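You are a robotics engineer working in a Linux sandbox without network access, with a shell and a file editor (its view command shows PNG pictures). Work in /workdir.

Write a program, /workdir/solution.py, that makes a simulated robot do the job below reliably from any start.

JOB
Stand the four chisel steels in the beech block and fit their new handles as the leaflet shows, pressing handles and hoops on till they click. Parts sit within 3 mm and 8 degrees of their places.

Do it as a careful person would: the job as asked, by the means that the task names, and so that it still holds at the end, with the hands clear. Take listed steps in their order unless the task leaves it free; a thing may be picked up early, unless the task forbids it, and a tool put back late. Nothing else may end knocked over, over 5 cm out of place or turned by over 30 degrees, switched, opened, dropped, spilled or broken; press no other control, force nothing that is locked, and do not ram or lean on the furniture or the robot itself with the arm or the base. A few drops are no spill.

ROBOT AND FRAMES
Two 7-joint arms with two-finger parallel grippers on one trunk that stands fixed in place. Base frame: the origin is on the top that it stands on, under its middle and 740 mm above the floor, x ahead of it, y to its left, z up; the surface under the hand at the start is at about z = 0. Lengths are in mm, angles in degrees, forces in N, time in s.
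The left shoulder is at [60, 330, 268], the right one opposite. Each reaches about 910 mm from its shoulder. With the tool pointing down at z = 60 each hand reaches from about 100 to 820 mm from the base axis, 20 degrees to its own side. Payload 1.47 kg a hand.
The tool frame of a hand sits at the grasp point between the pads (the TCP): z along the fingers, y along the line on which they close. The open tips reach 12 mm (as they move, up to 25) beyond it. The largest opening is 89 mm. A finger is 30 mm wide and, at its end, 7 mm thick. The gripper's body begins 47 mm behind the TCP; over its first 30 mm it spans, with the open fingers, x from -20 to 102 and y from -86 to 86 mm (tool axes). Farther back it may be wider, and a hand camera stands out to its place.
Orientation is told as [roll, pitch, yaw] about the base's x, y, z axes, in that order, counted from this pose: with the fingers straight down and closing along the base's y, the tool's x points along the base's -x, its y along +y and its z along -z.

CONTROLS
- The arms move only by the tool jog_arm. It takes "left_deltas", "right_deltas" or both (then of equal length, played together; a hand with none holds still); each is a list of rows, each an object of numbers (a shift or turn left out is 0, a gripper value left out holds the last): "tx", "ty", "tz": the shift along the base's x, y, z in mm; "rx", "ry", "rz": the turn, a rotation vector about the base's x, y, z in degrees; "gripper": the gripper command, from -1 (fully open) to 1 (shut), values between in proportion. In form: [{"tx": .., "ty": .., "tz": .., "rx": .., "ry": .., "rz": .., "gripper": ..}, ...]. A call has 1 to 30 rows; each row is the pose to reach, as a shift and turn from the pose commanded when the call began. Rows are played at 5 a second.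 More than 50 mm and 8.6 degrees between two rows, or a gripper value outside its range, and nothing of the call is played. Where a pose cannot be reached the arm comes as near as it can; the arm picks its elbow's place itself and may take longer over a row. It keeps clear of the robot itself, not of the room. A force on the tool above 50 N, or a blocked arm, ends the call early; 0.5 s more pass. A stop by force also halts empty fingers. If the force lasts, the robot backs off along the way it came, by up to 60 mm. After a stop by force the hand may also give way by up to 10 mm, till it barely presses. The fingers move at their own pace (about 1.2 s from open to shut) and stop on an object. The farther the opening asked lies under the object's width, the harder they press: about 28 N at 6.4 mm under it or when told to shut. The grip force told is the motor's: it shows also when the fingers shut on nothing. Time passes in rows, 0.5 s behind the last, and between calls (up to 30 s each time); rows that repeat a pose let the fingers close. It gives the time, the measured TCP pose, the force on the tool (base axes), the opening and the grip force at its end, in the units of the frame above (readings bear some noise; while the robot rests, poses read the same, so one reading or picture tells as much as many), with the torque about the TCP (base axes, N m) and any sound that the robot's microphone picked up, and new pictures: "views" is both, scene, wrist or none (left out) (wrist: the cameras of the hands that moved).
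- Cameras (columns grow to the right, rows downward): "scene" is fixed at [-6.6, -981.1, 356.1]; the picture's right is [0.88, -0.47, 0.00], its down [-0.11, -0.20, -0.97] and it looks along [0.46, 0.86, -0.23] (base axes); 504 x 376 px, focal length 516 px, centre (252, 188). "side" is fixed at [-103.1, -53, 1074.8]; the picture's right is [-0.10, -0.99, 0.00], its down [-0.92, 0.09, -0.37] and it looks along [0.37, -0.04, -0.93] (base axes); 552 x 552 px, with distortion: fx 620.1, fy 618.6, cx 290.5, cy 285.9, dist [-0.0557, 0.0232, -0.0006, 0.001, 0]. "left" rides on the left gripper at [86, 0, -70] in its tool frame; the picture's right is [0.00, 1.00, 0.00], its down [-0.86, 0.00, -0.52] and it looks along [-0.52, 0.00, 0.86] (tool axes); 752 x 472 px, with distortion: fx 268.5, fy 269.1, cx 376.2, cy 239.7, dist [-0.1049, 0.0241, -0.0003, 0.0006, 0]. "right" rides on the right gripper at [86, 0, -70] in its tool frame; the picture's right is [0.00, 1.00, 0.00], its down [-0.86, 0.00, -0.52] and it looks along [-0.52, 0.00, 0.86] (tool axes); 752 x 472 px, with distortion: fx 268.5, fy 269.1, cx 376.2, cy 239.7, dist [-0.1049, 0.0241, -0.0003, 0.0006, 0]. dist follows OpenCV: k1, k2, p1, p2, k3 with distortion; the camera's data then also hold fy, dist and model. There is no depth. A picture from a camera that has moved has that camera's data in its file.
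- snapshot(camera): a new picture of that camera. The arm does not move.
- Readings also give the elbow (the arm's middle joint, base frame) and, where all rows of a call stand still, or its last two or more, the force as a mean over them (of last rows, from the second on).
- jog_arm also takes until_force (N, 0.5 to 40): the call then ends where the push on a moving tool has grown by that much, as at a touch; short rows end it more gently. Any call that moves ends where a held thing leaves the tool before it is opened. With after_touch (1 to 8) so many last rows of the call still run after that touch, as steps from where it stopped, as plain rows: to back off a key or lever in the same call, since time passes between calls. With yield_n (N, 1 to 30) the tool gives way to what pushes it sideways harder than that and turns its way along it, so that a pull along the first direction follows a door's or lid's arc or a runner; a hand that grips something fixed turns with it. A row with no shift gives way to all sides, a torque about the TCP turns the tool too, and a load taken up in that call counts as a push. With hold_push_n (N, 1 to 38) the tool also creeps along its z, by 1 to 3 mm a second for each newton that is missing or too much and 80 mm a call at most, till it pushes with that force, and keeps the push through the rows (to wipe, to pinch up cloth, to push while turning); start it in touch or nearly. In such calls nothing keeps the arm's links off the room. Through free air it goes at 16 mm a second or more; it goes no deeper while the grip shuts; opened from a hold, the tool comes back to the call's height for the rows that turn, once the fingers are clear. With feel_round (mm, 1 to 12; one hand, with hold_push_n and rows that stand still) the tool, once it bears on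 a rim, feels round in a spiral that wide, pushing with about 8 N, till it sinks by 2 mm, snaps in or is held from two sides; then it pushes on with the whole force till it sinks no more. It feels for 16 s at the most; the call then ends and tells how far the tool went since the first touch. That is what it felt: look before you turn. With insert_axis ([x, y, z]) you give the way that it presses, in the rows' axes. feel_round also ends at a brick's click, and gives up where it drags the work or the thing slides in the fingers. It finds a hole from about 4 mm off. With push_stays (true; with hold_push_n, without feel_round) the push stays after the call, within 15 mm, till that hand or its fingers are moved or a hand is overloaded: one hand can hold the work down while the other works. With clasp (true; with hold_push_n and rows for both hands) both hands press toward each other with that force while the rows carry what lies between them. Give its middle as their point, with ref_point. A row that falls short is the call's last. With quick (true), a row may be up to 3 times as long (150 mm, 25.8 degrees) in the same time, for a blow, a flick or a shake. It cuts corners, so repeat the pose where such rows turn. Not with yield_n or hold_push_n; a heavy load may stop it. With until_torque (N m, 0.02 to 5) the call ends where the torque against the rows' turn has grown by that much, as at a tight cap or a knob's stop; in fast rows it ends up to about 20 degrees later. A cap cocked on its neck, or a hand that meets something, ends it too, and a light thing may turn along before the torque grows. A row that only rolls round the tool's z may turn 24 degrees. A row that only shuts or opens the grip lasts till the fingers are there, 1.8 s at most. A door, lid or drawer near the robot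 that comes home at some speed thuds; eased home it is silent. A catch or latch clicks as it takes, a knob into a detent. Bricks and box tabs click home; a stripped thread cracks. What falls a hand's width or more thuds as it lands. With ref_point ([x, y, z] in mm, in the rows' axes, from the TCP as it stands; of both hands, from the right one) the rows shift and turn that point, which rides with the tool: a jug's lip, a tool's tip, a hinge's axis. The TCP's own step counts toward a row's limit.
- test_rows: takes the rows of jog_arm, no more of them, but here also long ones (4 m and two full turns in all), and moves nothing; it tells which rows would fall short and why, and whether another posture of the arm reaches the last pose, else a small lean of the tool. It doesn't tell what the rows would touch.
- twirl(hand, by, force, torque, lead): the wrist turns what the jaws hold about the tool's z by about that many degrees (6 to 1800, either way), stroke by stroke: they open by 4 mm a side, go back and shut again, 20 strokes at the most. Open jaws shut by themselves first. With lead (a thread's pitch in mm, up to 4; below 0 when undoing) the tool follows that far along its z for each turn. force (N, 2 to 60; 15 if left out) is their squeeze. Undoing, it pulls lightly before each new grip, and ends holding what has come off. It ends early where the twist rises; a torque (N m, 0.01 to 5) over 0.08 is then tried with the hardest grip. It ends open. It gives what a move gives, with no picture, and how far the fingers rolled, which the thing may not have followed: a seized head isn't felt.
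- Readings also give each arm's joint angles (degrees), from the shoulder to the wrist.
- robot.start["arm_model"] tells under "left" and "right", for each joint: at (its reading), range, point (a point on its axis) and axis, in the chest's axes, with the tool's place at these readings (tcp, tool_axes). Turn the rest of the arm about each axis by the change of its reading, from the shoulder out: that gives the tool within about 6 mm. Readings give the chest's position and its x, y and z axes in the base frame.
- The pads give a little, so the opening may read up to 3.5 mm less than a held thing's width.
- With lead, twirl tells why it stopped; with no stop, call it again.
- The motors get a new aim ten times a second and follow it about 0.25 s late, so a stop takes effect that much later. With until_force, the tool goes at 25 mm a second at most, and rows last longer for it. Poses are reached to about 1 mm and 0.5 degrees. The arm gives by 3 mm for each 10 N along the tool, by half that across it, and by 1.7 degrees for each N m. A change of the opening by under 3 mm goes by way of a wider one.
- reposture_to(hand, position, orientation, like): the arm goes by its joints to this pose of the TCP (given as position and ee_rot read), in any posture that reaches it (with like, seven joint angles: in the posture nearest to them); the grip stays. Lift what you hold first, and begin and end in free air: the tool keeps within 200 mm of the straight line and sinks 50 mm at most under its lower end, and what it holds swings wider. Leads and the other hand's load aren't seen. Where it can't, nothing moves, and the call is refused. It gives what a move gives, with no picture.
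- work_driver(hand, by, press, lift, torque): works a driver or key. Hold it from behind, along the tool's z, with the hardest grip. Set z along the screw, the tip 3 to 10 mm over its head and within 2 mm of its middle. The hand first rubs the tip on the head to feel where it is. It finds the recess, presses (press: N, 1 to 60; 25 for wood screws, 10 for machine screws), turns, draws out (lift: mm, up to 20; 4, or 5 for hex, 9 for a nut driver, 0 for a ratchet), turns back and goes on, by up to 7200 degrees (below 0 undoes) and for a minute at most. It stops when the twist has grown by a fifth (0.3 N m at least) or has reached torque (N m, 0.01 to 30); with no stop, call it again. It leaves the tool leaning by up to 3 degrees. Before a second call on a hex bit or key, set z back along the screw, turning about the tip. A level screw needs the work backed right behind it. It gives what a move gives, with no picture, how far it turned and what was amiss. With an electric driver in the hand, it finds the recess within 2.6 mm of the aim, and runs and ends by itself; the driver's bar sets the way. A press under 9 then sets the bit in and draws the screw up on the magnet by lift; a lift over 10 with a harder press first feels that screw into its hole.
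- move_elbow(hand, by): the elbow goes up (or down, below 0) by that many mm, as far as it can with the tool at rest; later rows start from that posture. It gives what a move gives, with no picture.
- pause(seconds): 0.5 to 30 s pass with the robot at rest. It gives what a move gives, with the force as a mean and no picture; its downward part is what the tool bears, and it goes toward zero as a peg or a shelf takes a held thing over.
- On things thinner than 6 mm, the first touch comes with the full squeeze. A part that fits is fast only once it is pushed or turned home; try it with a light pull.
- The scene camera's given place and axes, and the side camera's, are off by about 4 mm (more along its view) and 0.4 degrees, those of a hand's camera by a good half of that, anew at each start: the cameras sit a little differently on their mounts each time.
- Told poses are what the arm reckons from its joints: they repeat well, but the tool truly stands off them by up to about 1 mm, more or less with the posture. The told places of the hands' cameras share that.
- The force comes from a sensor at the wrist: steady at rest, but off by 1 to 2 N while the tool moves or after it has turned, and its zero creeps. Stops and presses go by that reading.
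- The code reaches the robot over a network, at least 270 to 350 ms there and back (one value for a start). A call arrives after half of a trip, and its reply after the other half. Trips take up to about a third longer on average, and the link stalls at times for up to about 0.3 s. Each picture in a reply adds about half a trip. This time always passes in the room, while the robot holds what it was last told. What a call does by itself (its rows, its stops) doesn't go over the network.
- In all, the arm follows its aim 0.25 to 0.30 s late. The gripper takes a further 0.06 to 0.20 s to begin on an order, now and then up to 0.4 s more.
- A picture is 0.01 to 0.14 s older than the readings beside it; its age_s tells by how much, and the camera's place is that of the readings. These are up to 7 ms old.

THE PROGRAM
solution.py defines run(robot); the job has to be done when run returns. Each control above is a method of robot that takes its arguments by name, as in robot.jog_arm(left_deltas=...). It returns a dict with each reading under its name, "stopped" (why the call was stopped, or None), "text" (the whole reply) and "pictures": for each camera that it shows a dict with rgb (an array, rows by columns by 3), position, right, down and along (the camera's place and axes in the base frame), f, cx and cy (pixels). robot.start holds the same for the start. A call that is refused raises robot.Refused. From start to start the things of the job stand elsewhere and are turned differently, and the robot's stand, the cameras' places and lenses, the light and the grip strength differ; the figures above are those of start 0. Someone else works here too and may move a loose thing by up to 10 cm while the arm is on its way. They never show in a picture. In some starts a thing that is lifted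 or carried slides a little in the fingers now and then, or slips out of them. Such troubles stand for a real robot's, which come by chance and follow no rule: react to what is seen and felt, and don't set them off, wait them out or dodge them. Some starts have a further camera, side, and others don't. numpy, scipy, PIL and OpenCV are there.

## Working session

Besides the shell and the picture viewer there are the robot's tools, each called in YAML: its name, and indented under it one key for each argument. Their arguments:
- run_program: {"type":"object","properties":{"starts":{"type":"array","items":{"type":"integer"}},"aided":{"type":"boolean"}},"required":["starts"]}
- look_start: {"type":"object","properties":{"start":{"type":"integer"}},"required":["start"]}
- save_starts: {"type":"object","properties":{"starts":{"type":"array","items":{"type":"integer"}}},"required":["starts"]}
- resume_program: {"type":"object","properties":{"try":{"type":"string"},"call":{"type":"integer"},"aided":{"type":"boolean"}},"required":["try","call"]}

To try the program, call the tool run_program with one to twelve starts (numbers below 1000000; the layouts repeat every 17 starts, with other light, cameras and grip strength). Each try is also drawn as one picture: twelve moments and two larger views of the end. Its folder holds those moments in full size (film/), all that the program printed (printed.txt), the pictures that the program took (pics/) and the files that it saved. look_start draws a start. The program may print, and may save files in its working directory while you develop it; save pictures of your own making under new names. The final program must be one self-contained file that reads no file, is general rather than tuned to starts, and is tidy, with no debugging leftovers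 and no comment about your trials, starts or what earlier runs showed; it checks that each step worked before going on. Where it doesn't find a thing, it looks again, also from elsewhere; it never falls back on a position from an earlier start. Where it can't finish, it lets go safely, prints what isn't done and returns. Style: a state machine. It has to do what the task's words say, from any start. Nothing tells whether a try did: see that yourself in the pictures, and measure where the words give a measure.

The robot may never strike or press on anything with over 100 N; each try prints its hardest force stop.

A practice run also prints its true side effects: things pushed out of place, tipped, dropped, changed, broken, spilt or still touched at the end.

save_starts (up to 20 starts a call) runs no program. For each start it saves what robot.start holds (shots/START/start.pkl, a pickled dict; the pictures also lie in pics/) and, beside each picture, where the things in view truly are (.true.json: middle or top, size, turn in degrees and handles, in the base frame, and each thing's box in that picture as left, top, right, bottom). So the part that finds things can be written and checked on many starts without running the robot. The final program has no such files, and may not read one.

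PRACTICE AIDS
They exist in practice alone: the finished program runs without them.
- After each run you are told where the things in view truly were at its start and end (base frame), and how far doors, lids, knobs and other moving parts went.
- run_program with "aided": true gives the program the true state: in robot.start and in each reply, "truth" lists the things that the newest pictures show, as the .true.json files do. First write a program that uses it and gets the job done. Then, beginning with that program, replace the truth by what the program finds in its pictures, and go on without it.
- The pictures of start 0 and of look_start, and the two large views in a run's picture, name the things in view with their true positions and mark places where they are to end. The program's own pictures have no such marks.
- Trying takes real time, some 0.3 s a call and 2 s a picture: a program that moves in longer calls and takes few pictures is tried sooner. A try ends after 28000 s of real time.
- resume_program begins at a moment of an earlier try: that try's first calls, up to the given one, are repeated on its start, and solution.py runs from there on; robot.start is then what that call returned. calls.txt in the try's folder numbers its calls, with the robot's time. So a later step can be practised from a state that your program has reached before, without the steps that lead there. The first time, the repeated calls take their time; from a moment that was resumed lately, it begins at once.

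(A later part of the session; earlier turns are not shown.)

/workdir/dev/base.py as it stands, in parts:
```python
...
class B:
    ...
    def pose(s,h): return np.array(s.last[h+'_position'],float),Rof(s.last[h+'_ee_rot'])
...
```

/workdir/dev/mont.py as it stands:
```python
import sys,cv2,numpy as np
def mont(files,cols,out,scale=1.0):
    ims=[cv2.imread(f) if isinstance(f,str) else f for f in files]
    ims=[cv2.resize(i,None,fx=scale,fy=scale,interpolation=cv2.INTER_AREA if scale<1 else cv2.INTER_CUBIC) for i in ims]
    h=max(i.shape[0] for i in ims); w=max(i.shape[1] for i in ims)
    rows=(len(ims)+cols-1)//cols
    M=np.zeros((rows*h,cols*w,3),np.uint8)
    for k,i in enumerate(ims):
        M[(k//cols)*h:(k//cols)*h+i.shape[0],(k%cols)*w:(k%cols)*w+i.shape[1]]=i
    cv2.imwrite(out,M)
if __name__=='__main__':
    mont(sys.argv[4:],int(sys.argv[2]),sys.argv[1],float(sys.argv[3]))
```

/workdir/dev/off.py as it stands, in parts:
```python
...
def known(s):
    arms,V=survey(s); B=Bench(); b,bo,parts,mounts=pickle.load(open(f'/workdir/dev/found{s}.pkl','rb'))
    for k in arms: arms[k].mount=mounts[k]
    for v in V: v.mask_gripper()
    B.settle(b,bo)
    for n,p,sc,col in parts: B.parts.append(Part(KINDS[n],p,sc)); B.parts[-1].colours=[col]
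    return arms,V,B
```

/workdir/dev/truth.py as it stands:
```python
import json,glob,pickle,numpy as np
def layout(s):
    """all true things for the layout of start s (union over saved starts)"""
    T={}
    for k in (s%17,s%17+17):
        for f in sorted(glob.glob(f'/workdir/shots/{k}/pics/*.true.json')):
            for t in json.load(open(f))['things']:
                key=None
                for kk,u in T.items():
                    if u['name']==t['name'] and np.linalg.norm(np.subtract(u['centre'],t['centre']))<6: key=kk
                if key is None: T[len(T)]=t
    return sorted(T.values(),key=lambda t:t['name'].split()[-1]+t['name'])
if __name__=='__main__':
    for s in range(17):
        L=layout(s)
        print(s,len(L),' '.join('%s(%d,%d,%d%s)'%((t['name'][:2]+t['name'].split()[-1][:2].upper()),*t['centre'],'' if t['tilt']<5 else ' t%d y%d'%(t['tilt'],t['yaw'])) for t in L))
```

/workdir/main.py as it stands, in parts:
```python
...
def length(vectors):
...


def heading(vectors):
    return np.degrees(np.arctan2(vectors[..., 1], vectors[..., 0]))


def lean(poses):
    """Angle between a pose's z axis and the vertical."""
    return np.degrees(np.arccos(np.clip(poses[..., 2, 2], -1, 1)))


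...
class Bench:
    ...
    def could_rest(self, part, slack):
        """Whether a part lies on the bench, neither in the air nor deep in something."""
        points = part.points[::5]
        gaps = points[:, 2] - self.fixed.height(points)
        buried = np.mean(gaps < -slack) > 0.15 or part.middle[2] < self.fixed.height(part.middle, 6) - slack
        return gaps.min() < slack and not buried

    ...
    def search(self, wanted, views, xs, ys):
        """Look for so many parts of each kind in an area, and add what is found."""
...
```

View /tmp/m.png

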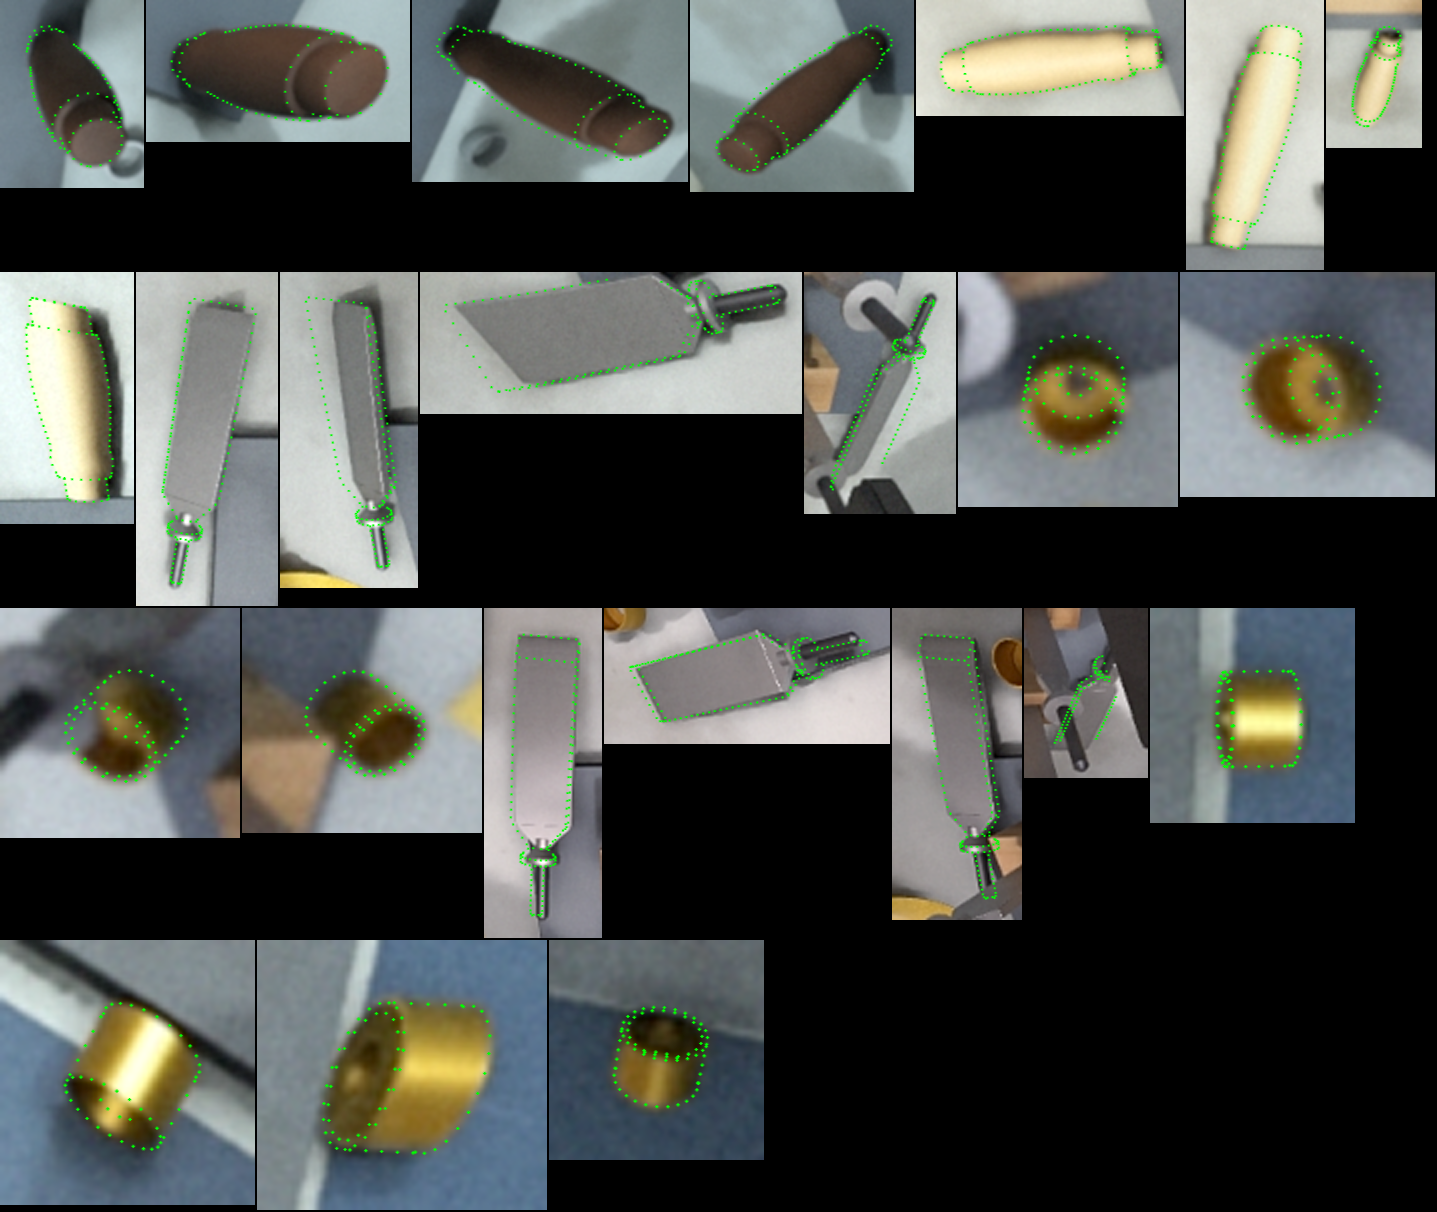

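```bash
cd /workdir/dev; cat > t_miss.py <<'E'
from off import *
arms,V,B=known(39); c=np.array([271,305,12.]); B.parts=[p for p in B.parts if p.kind is not FERRULE]
conf=B.confirm
def confirm(hits,views,count):
    for k,h in enumerate(hits):
        if length(h.middle-c)<25: print(k,h.middle,lean(h.pose),heading(h.pose[:3,2]),h.score,B.could_rest(h,8))
    print([round(h.score,2) for h in hits[:40]]); return conf(hits,views,count)
B.confirm=confirm
B.search({FERRULE:4},V,(0,620),(-576,576))
E
python3 t_miss.py
```

```text
5 [271.5 307.5   8. ] 0.0 0.0 0.34430253502326025 True
12 [271.5 301.5  20. ] 0.0 0.0 0.23221360546189856 True
18 [262.5 307.5  14. ] 39.99999999999999 0.0 0.19906643198702717 True
34 [259.5 304.5  23.5] 89.99999999999999 150.0 0.13891594209435693 False
36 [280.5 307.5  11.5] 89.99999999999999 180.0 0.13883224817900897 True
151 [262.5 295.5  23.5] 89.99999999999999 29.999999999999996 0.0436531758769323 True
[np.float64(0.61), np.float64(0.48), np.float64(0.4), np.float64(0.39), np.float64(0.39), np.float64(0.34), np.float64(0.32), np.float64(0.28), np.float64(0.27), np.float64(0.25), np.float64(0.25), np.float64(0.25), np.float64(0.23), np.float64(0.23), np.float64(0.23), np.float64(0.23), np.float64(0.21), np.float64(0.2), np.float64(0.2), np.float64(0.19), np.float64(0.18), np.float64(0.17), np.float64(0.16), np.float64(0.16), np.float64(0.15), np.float64(0.15), np.float64(0.15), np.float64(0.15), np.float64(0.15), np.float64(0.15), np.float64(0.14), np.float64(0.14), np.float64(0.14), np.float64(0.14), np.float64(0.14), np.float64(0.14), np.float64(0.14), np.float64(0.14), np.float64(0.14), np.float64(0.13)]
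```

```bash
cd /workdir; ls; wc -l src/*.py dev/*.py; cat src/a_head.py src/b_shapes.py src/c_dims.py
```

```text
__pycache__
dev
main.py
pics
runs
shots
solution.py
src
start0
   90 src/a_head.py
  134 src/b_shapes.py
  110 src/c_dims.py
  235 src/d_view.py
  114 src/e_arm.py
  252 src/f_bench.py
  116 src/g_mover.py
   56 dev/base.py
   58 dev/dims.py
   21 dev/geo.py
   10 dev/ls_truth.py
   12 dev/mont.py
   69 dev/off.py
   20 dev/rect.py
    7 dev/t_b2.py
   15 dev/t_block.py
   27 dev/t_cov.py
   15 dev/t_d2.py
   27 dev/t_d3.py
   15 dev/t_dim1.py
   16 dev/t_find.py
   17 dev/t_find2.py
   13 dev/t_gate.py
    9 dev/t_miss.py
   20 dev/t_route.py
   16 dev/truth.py
 1494 total
"""Stand four chisel steels in the beech block and fit their ferrules, handles and hoops.

Things are found by matching edge models to the pictures of the two wrist cameras.
Grasps and paths are planned over a height map of the bench, and a state machine
(class Job) moves one part at a time.  Lengths are in mm, angles in degrees.
"""
import functools
import itertools

import cv2
import numpy as np
from scipy.spatial.transform import Rotation

# ---------------------------------------------------------------- poses

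UP = np.array([0.0, 0.0, 1.0])
POINTING_DOWN = np.diag([-1.0, 1.0, -1.0, 1.0])


def shift(x=0.0, y=0.0, z=0.0):
    """Translations as 4x4 poses; the arguments may be arrays."""
    offset = np.stack(np.broadcast_arrays(x, y, z), -1)
    poses = np.tile(np.eye(4), offset.shape[:-1] + (1, 1))
    poses[..., :3, 3] = offset
    return poses


def turn(x=0.0, y=0.0, z=0.0):
    """Turns by a rotation vector as 4x4 poses; the arguments may be arrays."""
    vector = np.stack(np.broadcast_arrays(x, y, z), -1)
    poses = np.tile(np.eye(4), vector.shape[:-1] + (1, 1))
    matrices = Rotation.from_rotvec(vector.reshape(-1, 3), degrees=True).as_matrix()
    poses[..., :3, :3] = matrices.reshape(vector.shape[:-1] + (3, 3))
    return poses


def rotation_vector(poses):
    matrices = poses[..., :3, :3]
    vectors = Rotation.from_matrix(matrices.reshape(-1, 3, 3)).as_rotvec(degrees=True)
    return vectors.reshape(matrices.shape[:-1])


def inverse(poses):
    return np.linalg.inv(poses)


def rotated(poses, vectors):
    return vectors @ np.swapaxes(poses[..., :3, :3], -1, -2)


def placed(poses, points):
    return rotated(poses, points) + poses[..., None, :3, 3]


def origin(poses):
    return poses[..., :3, 3]


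def length(vectors):
    return np.sqrt(np.einsum("...i,...i", vectors, vectors))


def heading(vectors):
    return np.degrees(np.arctan2(vectors[..., 1], vectors[..., 0]))


def lean(poses):
    """Angle between a pose's z axis and the vertical."""
    return np.degrees(np.arccos(np.clip(poses[..., 2, 2], -1, 1)))


def wrapped(angle):
    return (angle + 180) % 360 - 180


def grid(*axes):
    """All combinations of the given values, one a row."""
    return np.array(list(itertools.product(*axes)), float)


def spaced(low, high, step):
    return np.linspace(low, high, int(np.ceil(abs(high - low) / step)) + 1)


def box_points(xs, ys, zs, step):
    """Points on the faces of a box."""
    points = grid(*(spaced(*span, step) for span in (xs, ys, zs)))
    on_face = (points == points.min(0)) | (points == points.max(0))
    return points[on_face.any(1)]


# ---------------------------------------------------------------- shapes

class Turned:
    """Edges of a body of revolution about z: its rims and its outline.

    profile: (radius, height) corners, running up the outside and down the inside.
    rims: {index of a corner: how plainly its rim shows}.
    """

    def __init__(self, profile, rims, step):
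        self.profile = np.array(profile, float)
        rows = []
        for index, weight in rims.items():
            radius, height = self.profile[index]
            count = 2 * max(4, round(np.pi * radius / step))
            rows += [(radius, height, 0, 2 * np.pi * (k + 0.5) / count, 0,
                      weight * 2 * np.pi * radius / count) for k in range(count)]
        for (r0, h0), (r1, h1) in zip(self.profile, self.profile[1:]):
            if h1 - h0 > 1.5:
                count = max(1, round((h1 - h0) / step))
                rows += [(r0 + (r1 - r0) * t, h0 + (h1 - h0) * t, (r1 - r0) / (h1 - h0), 0, side,
                          (h1 - h0) / count)
                         for t in (np.arange(count) + 0.5) / count for side in (-1, 1)]
        self.radius, self.height, self.slope, self.angle, self.side, self.weight = np.array(rows).T
        self.shows = self._visibility()

    def _locate(self, off_axis, above):
        cosine = (self.radius + self.slope * above) / np.maximum(off_axis, 1e-6)
        angle = np.where(self.side == 0, self.angle, self.side * np.arccos(np.clip(cosine, -1, 1)))
        return angle, (self.side == 0) | (np.abs(cosine) < 0.95)

    def _visibility(self):
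        """Whether the body hides each sample, for lines of sight 0, 3, .. 180 degrees off z."""
        size = self.profile.max() + 15
        solid = np.zeros((int(10 * size) + 40,) * 2, np.uint8)
        cv2.fillPoly(solid, [np.round(10 * self.profile + 20).astype(np.int32)], 1)
        solid[:, :20] = solid[:, 20:21]
        solid = cv2.erode(solid, np.ones((5, 5), np.uint8))
        reach = np.geomspace(0.5, size, 90)[:, None]
        table = []
        for polar in np.radians(np.arange(0, 181, 3)):
            angle, _ = self._locate(1e4 * np.sin(polar), 1e4 * np.cos(polar))
            radius = np.hypot(self.radius * np.cos(angle) + reach * np.sin(polar),
                              self.radius * np.sin(angle))
            cells = 10 * np.array([self.height + reach * np.cos(polar), radius]) + 20
            table.append(~solid[tuple(np.clip(cells, 0, len(solid) - 1).astype(int))].any(0))
        return np.array(table)

    def edges(self, eyes):
        off_axis, above = length(eyes[:, :2])[:, None], eyes[:, 2:] - self.height
        angle, exists = self._locate(off_axis, above)
        polar = np.degrees(np.arctan2(np.abs(off_axis - self.radius * np.cos(angle)), above))
        shows = exists & self.shows[np.round(polar / 3).astype(int), np.arange(len(self.radius))]
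        angle = angle + np.radians(heading(eyes))[:, None]
        cos, sin, one = np.cos(angle), np.sin(angle), np.ones_like(angle)
        points = np.stack([self.radius * cos, self.radius * sin, self.height * one], -1)
        along = np.where(self.side[:, None] == 0, np.stack([-sin, cos, 0 * one], -1),
                         np.stack([self.slope * cos, self.slope * sin, one], -1))
        return points, along * (self.weight * shows)[..., None]

    def surface(self):
        rings = []
        for low, high in zip(self.profile, np.roll(self.profile, -1, 0)):
            for t in spaced(0, 1, 2 / max(length(high - low), 2))[:-1]:
                radius, height = low + t * (high - low)
                angle = np.linspace(0, 2 * np.pi, 4 * int(radius) + 4, endpoint=False)
                rings.append(np.c_[radius * np.cos(angle), radius * np.sin(angle), 0 * angle + height])
        return np.vstack(rings)


class Faceted:
    """Edges of a convex solid given by two matching polygons, its lower and its upper face.

    creases: how plainly an edge between two visible faces shows.
    """

    def __init__(self, lower, upper, step, creases=1.0):
        self.lower, self.upper = np.array(lower, float), np.array(upper, float)
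        self.creases = creases
        centre = (self.lower + self.upper).mean(0) / 2

        def outward(a, b, c):
            normal = np.cross(b - a, c - a)
            return normal * np.sign(normal @ (a - centre))

        count = len(self.lower)
        sides = [outward(self.lower[k], self.lower[(k + 1) % count], self.upper[k]) for k in range(count)]
        lines = [(self.lower[k], self.upper[k], sides[k - 1], sides[k]) for k in range(count)]
        for face in (self.lower, self.upper):
            lines += [(face[k], face[(k + 1) % count], outward(*face[:3]), sides[k]) for k in range(count)]
        rows = []
        for a, b, first, second in lines:
            count = round(length(b - a) / step)
            rows += [(a + (b - a) * (k + 0.5) / count, (b - a) / count, first, second) for k in range(count)]
        self.points, self.along, self.first, self.second = np.swapaxes(rows, 0, 1)

    def edges(self, eyes):
        sight = eyes[:, None] - self.points
        facing = sum(((sight * normal).sum(-1) > 0).astype(int) for normal in (self.first, self.second))
        weight = np.array([0.0, 1.0, self.creases])[facing]
        return np.broadcast_to(self.points, sight.shape), self.along * weight[..., None]

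    def surface(self):
        points = []
        for face in (self.lower, self.upper):
            middle = face.mean(0)
            for a, b in zip(face, np.roll(face, -1, 0)):
                rim = a + np.outer(spaced(0, 1, 1.4 / length(b - a)), b - a)
                steps = spaced(0, 1, 1.4 / length(np.cross(middle - a, b - a)) * length(b - a))
                points.append((rim + steps[:, None, None] * (middle - rim)).reshape(-1, 3))
        return np.vstack(points)


def box(xs, ys, zs, step):
    corners = [(xs[0], ys[0]), (xs[1], ys[0]), (xs[1], ys[1]), (xs[0], ys[1])]
    return Faceted(*([(x, y, z) for x, y in corners] for z in zs), step)


class Shape:
    """A rigid thing made of pieces, each lifted along z by some amount."""

    def __init__(self, *pieces):
        self.pieces = [piece if isinstance(piece, tuple) else (piece, 0.0) for piece in pieces]

    def edges(self, eyes):
        """Edge points and their weighted directions, seen from eyes given in the shape's frame."""
        parts = [piece.edges(eyes - lift * UP) for piece, lift in self.pieces]
        points = [part[0] + lift * UP for part, (_, lift) in zip(parts, self.pieces)]
        return np.concatenate(points, 1), np.concatenate([part[1] for part in parts], 1)

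    def surface(self):
        return np.vstack([piece.surface() + lift * UP for piece, lift in self.pieces])


BOARD_TOP, BLOCK_TOP, RACK_TOP, RACK_FOOT = 12.0, 70.0, 54.0, 16.0
BLADE_WIDTHS = (10, 16, 22, 30)
SLOT_Y = (117, 39, -39, -117)
RACK_SLOTS = ((135, 235), (55, 315), (135, 315), (55, 235))


def slot(y, width):
    return box((-3, 3), (y - width / 2 - 0.6, y + width / 2 + 0.6), (BLOCK_TOP - 1.1, BLOCK_TOP - 1), 3)


BLOCK = Shape(box((-32, 32), (-148, 148), (18, BLOCK_TOP), 8), box((-47.5, 47.5), (-157.5, 157.5), (12, 18), 12),
              *map(slot, SLOT_Y, BLADE_WIDTHS))
BOARD = Shape(box((-120, 180), (-390, 390), (0, BOARD_TOP), 14),
              box((41, 69), (205, 345), (BOARD_TOP, RACK_TOP), 8),
              box((121, 149), (205, 345), (BOARD_TOP, RACK_TOP), 8))

HANDLE_BODY = Turned([(0, 0), (9.4, 0), (9.4, 14.4), (11.9, 14.4), (13.9, 23.5), (12.7, 32), (14.4, 46),
                      (15.3, 57), (15.8, 68), (15.3, 85), (13.6, 100), (11.2, 100), (11.2, 112),
                      (9.8, 114.5), (0, 114.5)], {1: 1, 3: 0.5, 10: 1, 13: 1}, 4)
HOOP_BODY = Turned([(12.8, 0), (13.8, 0), (13.8, 10), (12.7, 12.6), (11.5, 12.6), (11.5, 1.5)],
                   {1: 1, 3: 0.7, 4: 1, 5: 0.5}, 3.5)
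FERRULE_BODY = Turned([(3.9, 0), (11.5, 0), (11.5, 16), (10, 16), (10, 1.5), (3.9, 1.5)],
                      {1: 1, 2: 1, 3: 1, 4: 0.4, 5: 1}, 3)
SHANK = Turned([(0, 104), (4.5, 104), (9.4, 108.7), (9.4, 112), (3.3, 112), (3.3, 141.5), (1.3, 144),
                (0, 144)], {2: 0.7, 3: 1, 5: 0.5}, 3)


def blade(width):
    outline = [(-width / 2, 0), (width / 2, 0), (width / 2, 91), (4.5, 104), (-4.5, 104), (-width / 2, 91)]
    return Faceted([(-2.5, y, z or 11) for y, z in outline], [(2.5, y, z) for y, z in outline], 4, creases=0.3)



class Kind:
    """A sort of part: its shape, and how it rests.

    lying: (lean, height of its middle) when it lies on a level surface.
    warmth: the range in which the log of its red over its blue lies.
    """

    def __init__(self, name, shape, lying, warmth, size=None):
        self.name, self.shape, self.lying, self.warmth, self.size = name, shape, lying, warmth, size
        self.is_steel = size is not None
        self.points = shape.surface()
        self.height = self.points[:, 2].max()
        self.radius = length(self.points[:, :2]).max()
        self.is_ring = self.height < 20

    def has_warmth(self, warmth):
        return (self.warmth[0] < warmth) & (warmth < self.warmth[1])

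    def rest_poses(self, floors):
        """Ways to rest with the middle over the origin, on one level or across two."""
        tilt, middle = self.lying
        ways = [(tilt, floor + middle) for floor in floors]
        if len(floors) > 1:
            ways += [(40, floors[0] + 14)] if self.is_ring else [(90, floors[0] + middle + 6)]
        rows = [(spin, *way) for way in ways for spin in np.arange(0, 360, 30 if self.is_ring else 7.5)]
        rows += [(0, 0, floor + self.height / 2) for floor in floors if not self.is_steel]
        spin, tilt, height = np.transpose(rows)
        return shift(z=height) @ turn(z=spin) @ turn(y=tilt) @ shift(z=-self.height / 2)


STEELS = [Kind(f"{width} mm steel", Shape(blade(width), SHANK), (86, 7), (-9, 0.2), size)
          for size, width in enumerate(BLADE_WIDTHS)]
FERRULE = Kind("ferrule", Shape(FERRULE_BODY), (90, 11.5), (0.2, 9))
HANDLE = Kind("handle", Shape(HANDLE_BODY), (88, 15), (0.03, 9))
HOOP = Kind("hoop", Shape(HOOP_BODY), (90, 13.8), (-9, 0.2))


class Part:
    """One loose or fitted part, with its pose as last seen and how well it was seen."""

    def __init__(self, kind, pose, score=0.0):
        self.kind, self.pose, self.score = kind, pose, score
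        self.size = kind.size
        self.colours = []

    @property
    def middle(self):
        return placed(self.pose, self.kind.height / 2 * UP[None])[0]

    @property
    def points(self):
        return placed(self.pose, self.kind.points)

    @property
    def upright(self):
        return lean(self.pose) < 10

    def meets(self, other):
        """Whether the two would take up the same room."""
        if length(self.middle - other.middle) > (self.kind.height + other.kind.height) / 2 + 15:
            return False
        local = placed(inverse(other.pose), self.points[::5])
        inside = (length(local[:, :2]) < other.kind.radius - 2) & (local[:, 2] > 0) & (local[:, 2] < other.kind.height)
        return inside.mean() > 0.12 or length(self.middle - other.middle) < 12

    def turned_over(self):
        """The pose most easily mistaken for this one."""
        half = self.kind.height / 2
        return self.pose @ (turn(z=180) if self.kind.is_steel else shift(z=half) @ turn(y=180) @ shift(z=-half))

    def colour(self, views):
        """Median log colour in the pictures that show it."""
        points = self.points[::7]
        levels = [LOG_LEVELS[sample(view.rgb, view.project(points[view.sees(points)]))]
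                  for view in views if view.sees(points).any()]
        return np.median(np.vstack(levels), axis=0) if levels else np.zeros(3)
```

```bash
cd /workdir; cat src/d_view.py src/e_arm.py
```

```text
# ---------------------------------------------------------------- pictures

LOG_LEVELS = np.log(np.arange(256) + 25).astype(np.float32)
PLAIN_EDGE = 0.05


def fingertip(width):
    """How far the fingertips reach beyond the TCP at this opening."""
    return np.sqrt(55 ** 2 - (width / 2 - 9) ** 2) - 29.5


def finger_boxes(width):
    """Boxes (x, y, z spans) round the pad, the knuckle and the link of the finger on the +y side."""
    half, tip = width / 2, fingertip(width)
    return [((-15, 15), (half, half + 8), (tip - 14, tip)),
            ((-15, 15), (half, half + 12), (tip - 42, tip - 14)),
            ((-16, 16), (half, half + 20), (tip - 52, tip - 42)),
            ((-18, 18), (half, half + 33), (tip - 70, tip - 52)),
            ((-19, 19), (half, max(half + 42, 56)), (-77, min(tip - 62, -42)))]


def sample(image, spots):
    """Bilinear lookup at any array of pixel positions."""
    flat = np.ascontiguousarray(spots, np.float32).reshape(-1, 2)
    padded = np.zeros((len(flat) // 256 + 1, 256, 2), np.float32)
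    padded.reshape(-1, 2)[:len(flat)] = flat
    values = cv2.remap(image, padded, None, cv2.INTER_LINEAR)
    return values.reshape((-1,) + image.shape[2:])[:len(flat)].reshape(spots.shape[:-1] + image.shape[2:])


def doubled(normals):
    """Directions as unit vectors at twice their angle, so that opposite ones agree."""
    across, down = normals[..., 0], normals[..., 1]
    return np.stack([across ** 2 - down ** 2, 2 * across * down], -1)


def balanced(normals, weights):
    """Weights that keep an outline's commonest direction from outvoting the others."""
    directions, total = doubled(normals), weights.sum(-1, keepdims=True) + 1e-9
    common = (weights[..., None] * directions).sum(-2) / total
    weights = weights * (1 - 0.9 * (directions * common[..., None, :]).sum(-1))
    return weights * total / (weights.sum(-1, keepdims=True) + 1e-9)


class View:
    """A wrist picture, with the camera's pose and a mask of what the gripper leaves free."""

    def __init__(self, picture, arm):
        self.rgb, self.arm, self.tool = np.asarray(picture["rgb"], np.uint8), arm, arm.tool
        left, _, right = np.linalg.svd(np.array([picture[key] for key in ("right", "down", "along")]).T)
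        self.told = shift(*picture["position"])
        self.told[:3, :3] = left @ right
        self.focal = np.array([picture["f"], picture.get("fy", picture["f"])])
        self.centre = np.array([picture["cx"], picture["cy"]])
        self.distortion = np.array(picture.get("dist", np.zeros(5)))
        self.width = arm.width
        self.mask_gripper()
        self.unexplained = np.ones(self.free.shape, np.uint8)

    @property
    def camera(self):
        return self.told @ self.arm.mount

    @property
    def eye(self):
        return origin(self.camera)

    def project(self, points):
        camera = self.camera
        x, y, depth = camera[:3, :3].T @ points.reshape(-1, 3).T - (origin(camera) @ camera[:3, :3])[:, None]
        depth = np.maximum(depth, np.sqrt(x * x + y * y) / 2.3 + 1e-6)
        x, y = x / depth, y / depth
        k1, k2, p1, p2, k3 = self.distortion
        r2 = x * x + y * y
        scale = 1 + r2 * (k1 + r2 * (k2 + r2 * k3))
        bent = (x * scale + 2 * p1 * x * y + p2 * (r2 + 2 * x * x),
                y * scale + 2 * p2 * x * y + p1 * (r2 + 2 * y * y))
        pixels = np.array(bent) * self.focal[:, None] + self.centre[:, None]
        return pixels.T.reshape(points.shape[:-1] + (2,))

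    def scale(self, pose):
        """Pixels to the millimetre at a pose."""
        return self.focal[0] / max(length(origin(pose) - self.eye), 80)

    def sees(self, points):
        return sample(self.free, self.project(points)) > 200

    def mask_gripper(self):
        self.free = np.zeros(self.rgb.shape[:2], np.uint8)
        self.free[3:-3, 3:-3] = 255
        boxes = finger_boxes(self.width) + [((-38, 40), (0, 55), (-62, -50))]
        for spans, side in itertools.product(boxes, (1, -1)):
            corners = placed(self.tool, grid(*spans) * (1, side, 1))
            outline = cv2.convexHull(np.round(self.project(corners)).astype(np.int32))
            cv2.fillConvexPoly(self.free, outline, 0)
            cv2.polylines(self.free, [outline], True, 0, 4)

    def edge_field(self, blur):
        """Edge direction (as a doubled angle) times edge strength (0 to 1), spread by some pixels."""
        image = cv2.GaussianBlur(LOG_LEVELS[self.rgb], (0, 0), 0.8)
        du = cv2.Scharr(image, cv2.CV_32F, 1, 0, scale=1 / 32)
        dv = cv2.Scharr(image, cv2.CV_32F, 0, 1, scale=1 / 32)
        tensor = np.dstack([(du * du - dv * dv).mean(2), 2 * (du * dv).mean(2)])
        tensor /= (du * du + dv * dv).mean(2)[..., None] + (0.5 * PLAIN_EDGE) ** 2
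        return cv2.GaussianBlur(tensor * ((self.free > 0) & (self.unexplained > 0))[..., None], (0, 0), blur)

    def explain(self, shape, pose, hidden):
        """Keep the edges of a known thing from counting toward any other."""
        points, pixels, normals, weights = (item[0] for item in self.outline(shape, pose[None]))
        half = normals[:, ::-1] * (1, -1) * weights[:, None] / 2
        strokes = np.stack([pixels - half, pixels + half], 1)[(weights > 0) & ~hidden(points, self.eye)]
        cv2.polylines(self.unexplained, list(np.round(strokes).astype(np.int32)), False, 0, 3)

    def outline(self, shape, poses):
        """Edge points of a shape at several poses: places, pixels, pixel normals, pixel lengths."""
        points, along = shape.edges(placed(inverse(poses), self.eye[None])[:, 0])
        shown = length(along).any(0)
        points, along = placed(poses, points[:, shown]), rotated(poses, along[:, shown])
        pixels = self.project(points)
        along = (self.project(points + 0.1 * along) - pixels) * 10
        weights = length(along)
        normals = along[..., ::-1] * (1, -1) / np.maximum(weights, 1e-9)[..., None]
        return points, pixels, normals, weights * (sample(self.free, pixels) > 200)

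    def find_edges(self, pixels, normals, reach):
        """Mean offset along each normal to the edges within reach, and how plain they are."""
        offsets = np.arange(-reach - 2, reach + 2.1, 0.5)
        across = np.array([-1.5, 0, 1.5])[:, None, None, None] * (normals[:, None, ::-1] * (1, -1))
        spots = pixels[:, None] + offsets[:, None] * normals[:, None] + across
        levels = sample(self.rgb, spots).astype(np.float32)
        mean = levels.mean(0)
        slope = (mean[:, 3:] + mean[:, 2:-1] - mean[:, 1:-2] - mean[:, :-3]) / 2
        skew = (levels[2] - levels[0])[:, 1:-2] / 6 + (levels[2] - levels[0])[:, 2:-1] / 6
        strength = length(slope)
        contrast = strength / length(mean[:, 1:-2] + 25)
        plain = contrast ** 2 / (contrast ** 2 + (0.6 * PLAIN_EDGE) ** 2)
        plain *= (strength ** 2 / (strength ** 2 + length(skew) ** 2 + 1e-6)) ** 4
        before, here, after = strength[:, :-2], strength[:, 1:-1], strength[:, 2:]
        peak = (here >= before) & (here > after)
        offsets = offsets[2:-3] + 0.25 + 0.25 * (before - after) / np.minimum(before + after - 2 * here, -1e-6)
        offsets, plain = np.where(peak, offsets, 0), peak * plain[:, 1:-1]
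        merit = plain * np.exp(-2 * (offsets / reach) ** 2) + 1e-9
        share = merit / merit.sum(1, keepdims=True)
        return (share * offsets).sum(1), (share * plain).sum(1)

    def measure(self, shape, pose, reach, hidden=None):
        """Compare a shape with the picture.

        Gives the edge points, how their offsets answer to a shift, the offsets, how far these
        can be trusted, how plain the edges are, and the pixel length that each point stands for.
        """
        points, pixels, normals, weights = (item[0] for item in self.outline(shape, pose[None]))
        keep = weights > 0.2
        if hidden and keep.any():
            keep[keep] = ~hidden(points[keep], self.eye)
        if not keep.any():
            return [np.zeros((0, 3))] * 2 + [np.zeros(0)] * 4
        points, pixels, normals, weights = points[keep], pixels[keep], normals[keep], weights[keep]
        moved = self.project(points[:, None] + 0.1 * np.eye(3)) - pixels[:, None]
        answer = 10 * (moved * normals[:, None]).sum(-1)
        offsets, plain = self.find_edges(pixels, normals, reach)
        unexplained = sample(self.unexplained, pixels + offsets[:, None] * normals)
        plain, weights = plain * unexplained, balanced(normals, weights) * (0.4 + 0.6 * unexplained)
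        trust = plain * np.minimum(weights / 4, 2) / (1 + (offsets / (0.4 * reach)) ** 2) ** 2
        return points, answer, offsets, trust, plain, weights


def motion_rows(frame, points, answer):
    """How edge offsets answer to a shift (mm) and a turn (degrees) given in a frame."""
    axes = frame[:3, :3]
    return np.c_[answer @ axes, np.radians(np.cross(points - origin(frame), answer)) @ axes]


def nudged(frame, motion):
    return frame @ shift(*motion[:3]) @ turn(*motion[3:]) @ inverse(frame)


def refine(shape, pose, views, frame, spread, hidden=None, reach=6.0):
    """Fit a shape to the pictures' edges; gives its pose and a score from 0 to 1.

    spread: how far it may shift along and turn about the axes of frame (standard deviations).
    reach: how far from its outline edges are looked for at first.
    """
    motion, stiffness, fitted = np.zeros(6), np.diag(1 / np.square(spread, dtype=float)), pose
    for reach in np.geomspace(reach, 1, 12):
        found = [view.measure(shape, fitted, max(2, round(reach * view.scale(frame))), hidden) for view in views]
        points, answer, offsets, trust, plain, weights = (np.concatenate(item) for item in zip(*found))
        rows = motion_rows(frame @ shift(*motion[:3]), points, answer)
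        weighted = rows.T * trust
        motion += np.linalg.solve(weighted @ rows + stiffness, weighted @ offsets - stiffness @ motion)
        fitted = nudged(frame, motion) @ pose
    return fitted, (weights * plain * np.exp(-(offsets / 1.3) ** 2)).sum() / (weights.sum() + 30)



def match(view, field, shape, poses, offsets):
    """How well a shape fits a picture's edge field at some poses, each moved by level offsets."""
    points, pixels, normals, weights = view.outline(shape, poses)
    slopes = [view.project(points + step) - pixels for step in np.eye(3)[:2]]
    terms = np.stack([pixels] + slopes, 1).reshape(len(poses), 3, -1).astype(np.float32)
    wanted = doubled(normals) * balanced(normals, weights)[..., None]
    wanted = np.float32(wanted / (weights.sum(1)[:, None, None] + 20)).reshape(len(poses), -1, 1)
    if not terms.size:
        return np.zeros((len(poses), len(offsets)))
    moves = np.float32(np.c_[np.ones(len(offsets)), offsets])
    return np.array([cv2.remap(field, (moves @ term).reshape(len(offsets), -1, 2), None, cv2.INTER_NEAREST)
                     .reshape(len(offsets), -1) @ direction for term, direction in zip(terms, wanted)])[..., 0]


def calibrate(views, shapes, poses, hidden):
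    """Fit level things and the cameras' seats to many pictures at once; gives the things' poses."""
    arms = list(dict.fromkeys(view.arm for view in views))
    spread = np.r_[np.tile([30, 30, 0.3, 0.03, 0.03, 5], len(shapes)), np.tile([3, 3, 3, 0.4, 0.4, 0.4], len(arms))]
    stiffness, motion = np.diag(spread ** -2.0), np.zeros(len(spread))
    fitted = list(poses)
    for reach in (9, 9, 8, 7, 6, 5, 5, 4, 4, 3, 3, 3, 2, 2, 2):
        normal, pull = stiffness.copy(), -stiffness @ motion
        for view, (index, shape) in itertools.product(views, enumerate(shapes)):
            points, answer, offsets, trust, _, _ = view.measure(shape, fitted[index], reach, hidden)
            rows = np.zeros((len(points), len(shapes) + len(arms), 6))
            rows[:, index] = motion_rows(fitted[index], points, answer)
            rows[:, len(shapes) + arms.index(view.arm)] = -motion_rows(view.camera, points, answer)
            rows = rows.reshape(len(points), len(spread))
            weighted = rows.T * trust
            normal += weighted @ rows
            pull += weighted @ offsets
        motion += np.linalg.solve(normal, pull)
        changes = [shift(*step[:3]) @ turn(*step[3:]) for step in motion.reshape(-1, 6)]
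        fitted = [pose @ change for pose, change in zip(poses, changes)]
        for arm, change in zip(arms, changes[len(shapes):]):
            arm.mount = change
    for view in views:
        view.mask_gripper()
    return fitted

# ---------------------------------------------------------------- arms

class Setback(Exception):
    """A step did not go as planned."""


def ball(radius):
    """Points on the lower half of a sphere."""
    rings = [rotated(turn(z=spaced(0, 360, 45)[:-1]) @ turn(y=polar), UP) for polar in (90, 135)]
    return radius * np.vstack(rings + [-UP])


@functools.cache
def hand_points(width):
    """Points (tool frame) on the pads, on the knuckles and on the body of the hand."""
    boxes = finger_boxes(width)
    pads = np.vstack([box_points(*spans, 5) for spans in boxes[:2]])
    knuckles = np.vstack([box_points(*spans, 11) for spans in boxes[2:]])
    body = np.vstack([box_points((-21, 38), (-58, 58), (-77, -47), 20),
                      box_points((-38, 40), (-55, 55), (-150, -77), 20),
                      box_points((38, 104), (-24, 24), (-105, -55), 17),
                      box_points((38, 80), (-15, 15), (-150, -105), 20)])
    return np.vstack([pads, pads * (1, -1, 1)]), np.vstack([knuckles, knuckles * (1, -1, 1)]), body


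class Arm:
    """One arm: its latest readings, its kinematics and how its camera truly sits."""

    def __init__(self, name, start):
        self.name, self.side = name, 1 if name == "left" else -1
        model = start["arm_model"][name]
        chest = shift(*start["chest position"])
        chest[:3, :3] = np.transpose(start["chest axes"])
        self.pivots = placed(chest, np.array(model["point"]))
        self.axes = rotated(chest, np.array(model["axis"]))
        self.axes /= length(self.axes)[:, None]
        self.twists = np.zeros((7, 4, 4))
        self.twists[:, :3, :3] = np.cross(np.eye(3), self.axes[:, None])
        self.twists[:, :3, 3] = np.cross(self.pivots, self.axes)
        self.modelled_at = np.array(model["at"])
        self.limits = np.array(model["range"]).T + [[3], [-3]]
        self.limits[0, 3] = 42
        self.shoulder = self.pivots[0]
        self.mount = np.eye(4)
        self.load = np.zeros((0, 3))
        self.read(start)
        self.modelled_tool = self.tool

    def read(self, reply):
        self.tool = shift(*reply[self.name + "_position"])
        self.tool[:3, :3] = Rotation.from_euler("xyz", reply[self.name + "_ee_rot"], degrees=True).as_matrix()
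        self.tool = self.tool @ POINTING_DOWN
        self.joints = np.array(reply[self.name + "_joint angles"])
        self.width = reply[self.name + "_gripper_width"]

    def forward(self, joints):
        """Tool poses, joint pivots and joint axes for rows of joint angles."""
        angles = np.radians(joints - self.modelled_at)[..., None, None]
        links = np.eye(4) + np.sin(angles) * self.twists + (1 - np.cos(angles)) * (self.twists @ self.twists)
        for k in range(1, 7):
            links[:, k] = links[:, k - 1] @ links[:, k]
        pivots = placed(links, self.pivots[:, None])[:, :, 0]
        return links[:, 6] @ self.modelled_tool, pivots, rotated(links, self.axes[:, None])[:, :, 0]

    def polar(self, tools, last_joint=0.0):
        """Bearing and distance from the shoulder, height, lean (2) and spin of tool poses."""
        offset = origin(tools) - self.shoulder
        bearing = heading(offset)
        local = turn(z=-bearing) @ tools @ POINTING_DOWN
        swing = np.cross(UP, local[..., :3, 2])
        swing *= (lean(local) / np.maximum(length(swing), 1e-9))[..., None]
        spin = heading((turn(-swing[..., 0], -swing[..., 1]) @ local)[..., :3, 0])
        natural = self.side * (last_joint + 180)
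        return np.stack([bearing, length(offset[..., :2]), origin(tools)[..., 2],
                         swing[..., 0], swing[..., 1], natural + wrapped(spin - natural)], -1)

    def tools_at(self, polar):
        bearing, distance, height, swing_x, swing_y, spin = polar.T
        return (shift(*self.shoulder[:2]) @ turn(z=bearing) @ shift(distance, 0, height)
                @ turn(swing_x, swing_y) @ turn(z=spin) @ POINTING_DOWN)

    def postures(self, tools, last_joint=0.0):
        """Joint angles for tool poses, and their strain: 0 when easy, infinite when out of reach."""
        polar = self.polar(tools, last_joint)
        joints = np.tile([0.0, -20, 0, 120, 0, 70, 0], (len(tools), 1))
        joints[:, 0], joints[:, 6] = -self.side * polar[:, 0], self.side * polar[:, 5] - 180
        mobility = np.array([1, 1, 0.3, 1, 1, 1, 1])
        free = np.ones(joints.shape)
        for _ in range(22):
            reached, pivots, axes = self.forward(joints)
            error = np.c_[(origin(tools) - origin(reached)) / 300,
                          np.radians(rotation_vector(tools @ inverse(reached)))]
            jacobian = np.concatenate([np.cross(axes, origin(reached)[:, None] - pivots) / 300, axes], 2)
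            weighted = jacobian * (mobility * free)[..., None]
            pull = np.linalg.solve(np.swapaxes(jacobian, 1, 2) @ weighted + 2e-3 * np.eye(6), error[..., None])
            step = np.degrees(weighted @ pull)[..., 0]
            wanted = joints + step / np.maximum(1, np.abs(step).max(1, keepdims=True) / 25)
            joints = np.clip(wanted, *self.limits)
            free = np.where(wanted == joints, 1, 0.01)
        margin = np.minimum(joints - self.limits[0], self.limits[1] - joints)
        strain = (np.maximum(0, 1 - margin / 22) ** 2).sum(1) * 3 + (joints[:, 2] / 70) ** 2
        strain += 2 * np.maximum(0, 1 - np.abs(joints[:, 5]) / 25)
        return joints, np.where(length(error) < 0.01, strain, np.inf)

    def link_points(self, joints):
        """Points under the forearm and the wrist."""
        tools, pivots, axes = self.forward(joints)
        elbow, wrist, back = pivots[:, 3], pivots[:, 5], -tools[:, :3, 2]
        centres = [elbow + t * (wrist - elbow) for t in (0.25, 0.45, 0.65, 0.85)]
        centres += [wrist + 30 * axes[:, 5], wrist - 30 * axes[:, 5]]
        centres += [origin(tools) + distance * back for distance in (185, 247)]
        return (np.stack(centres, 1)[:, :, None] + ball(52)).reshape(len(joints), -1, 3)
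```

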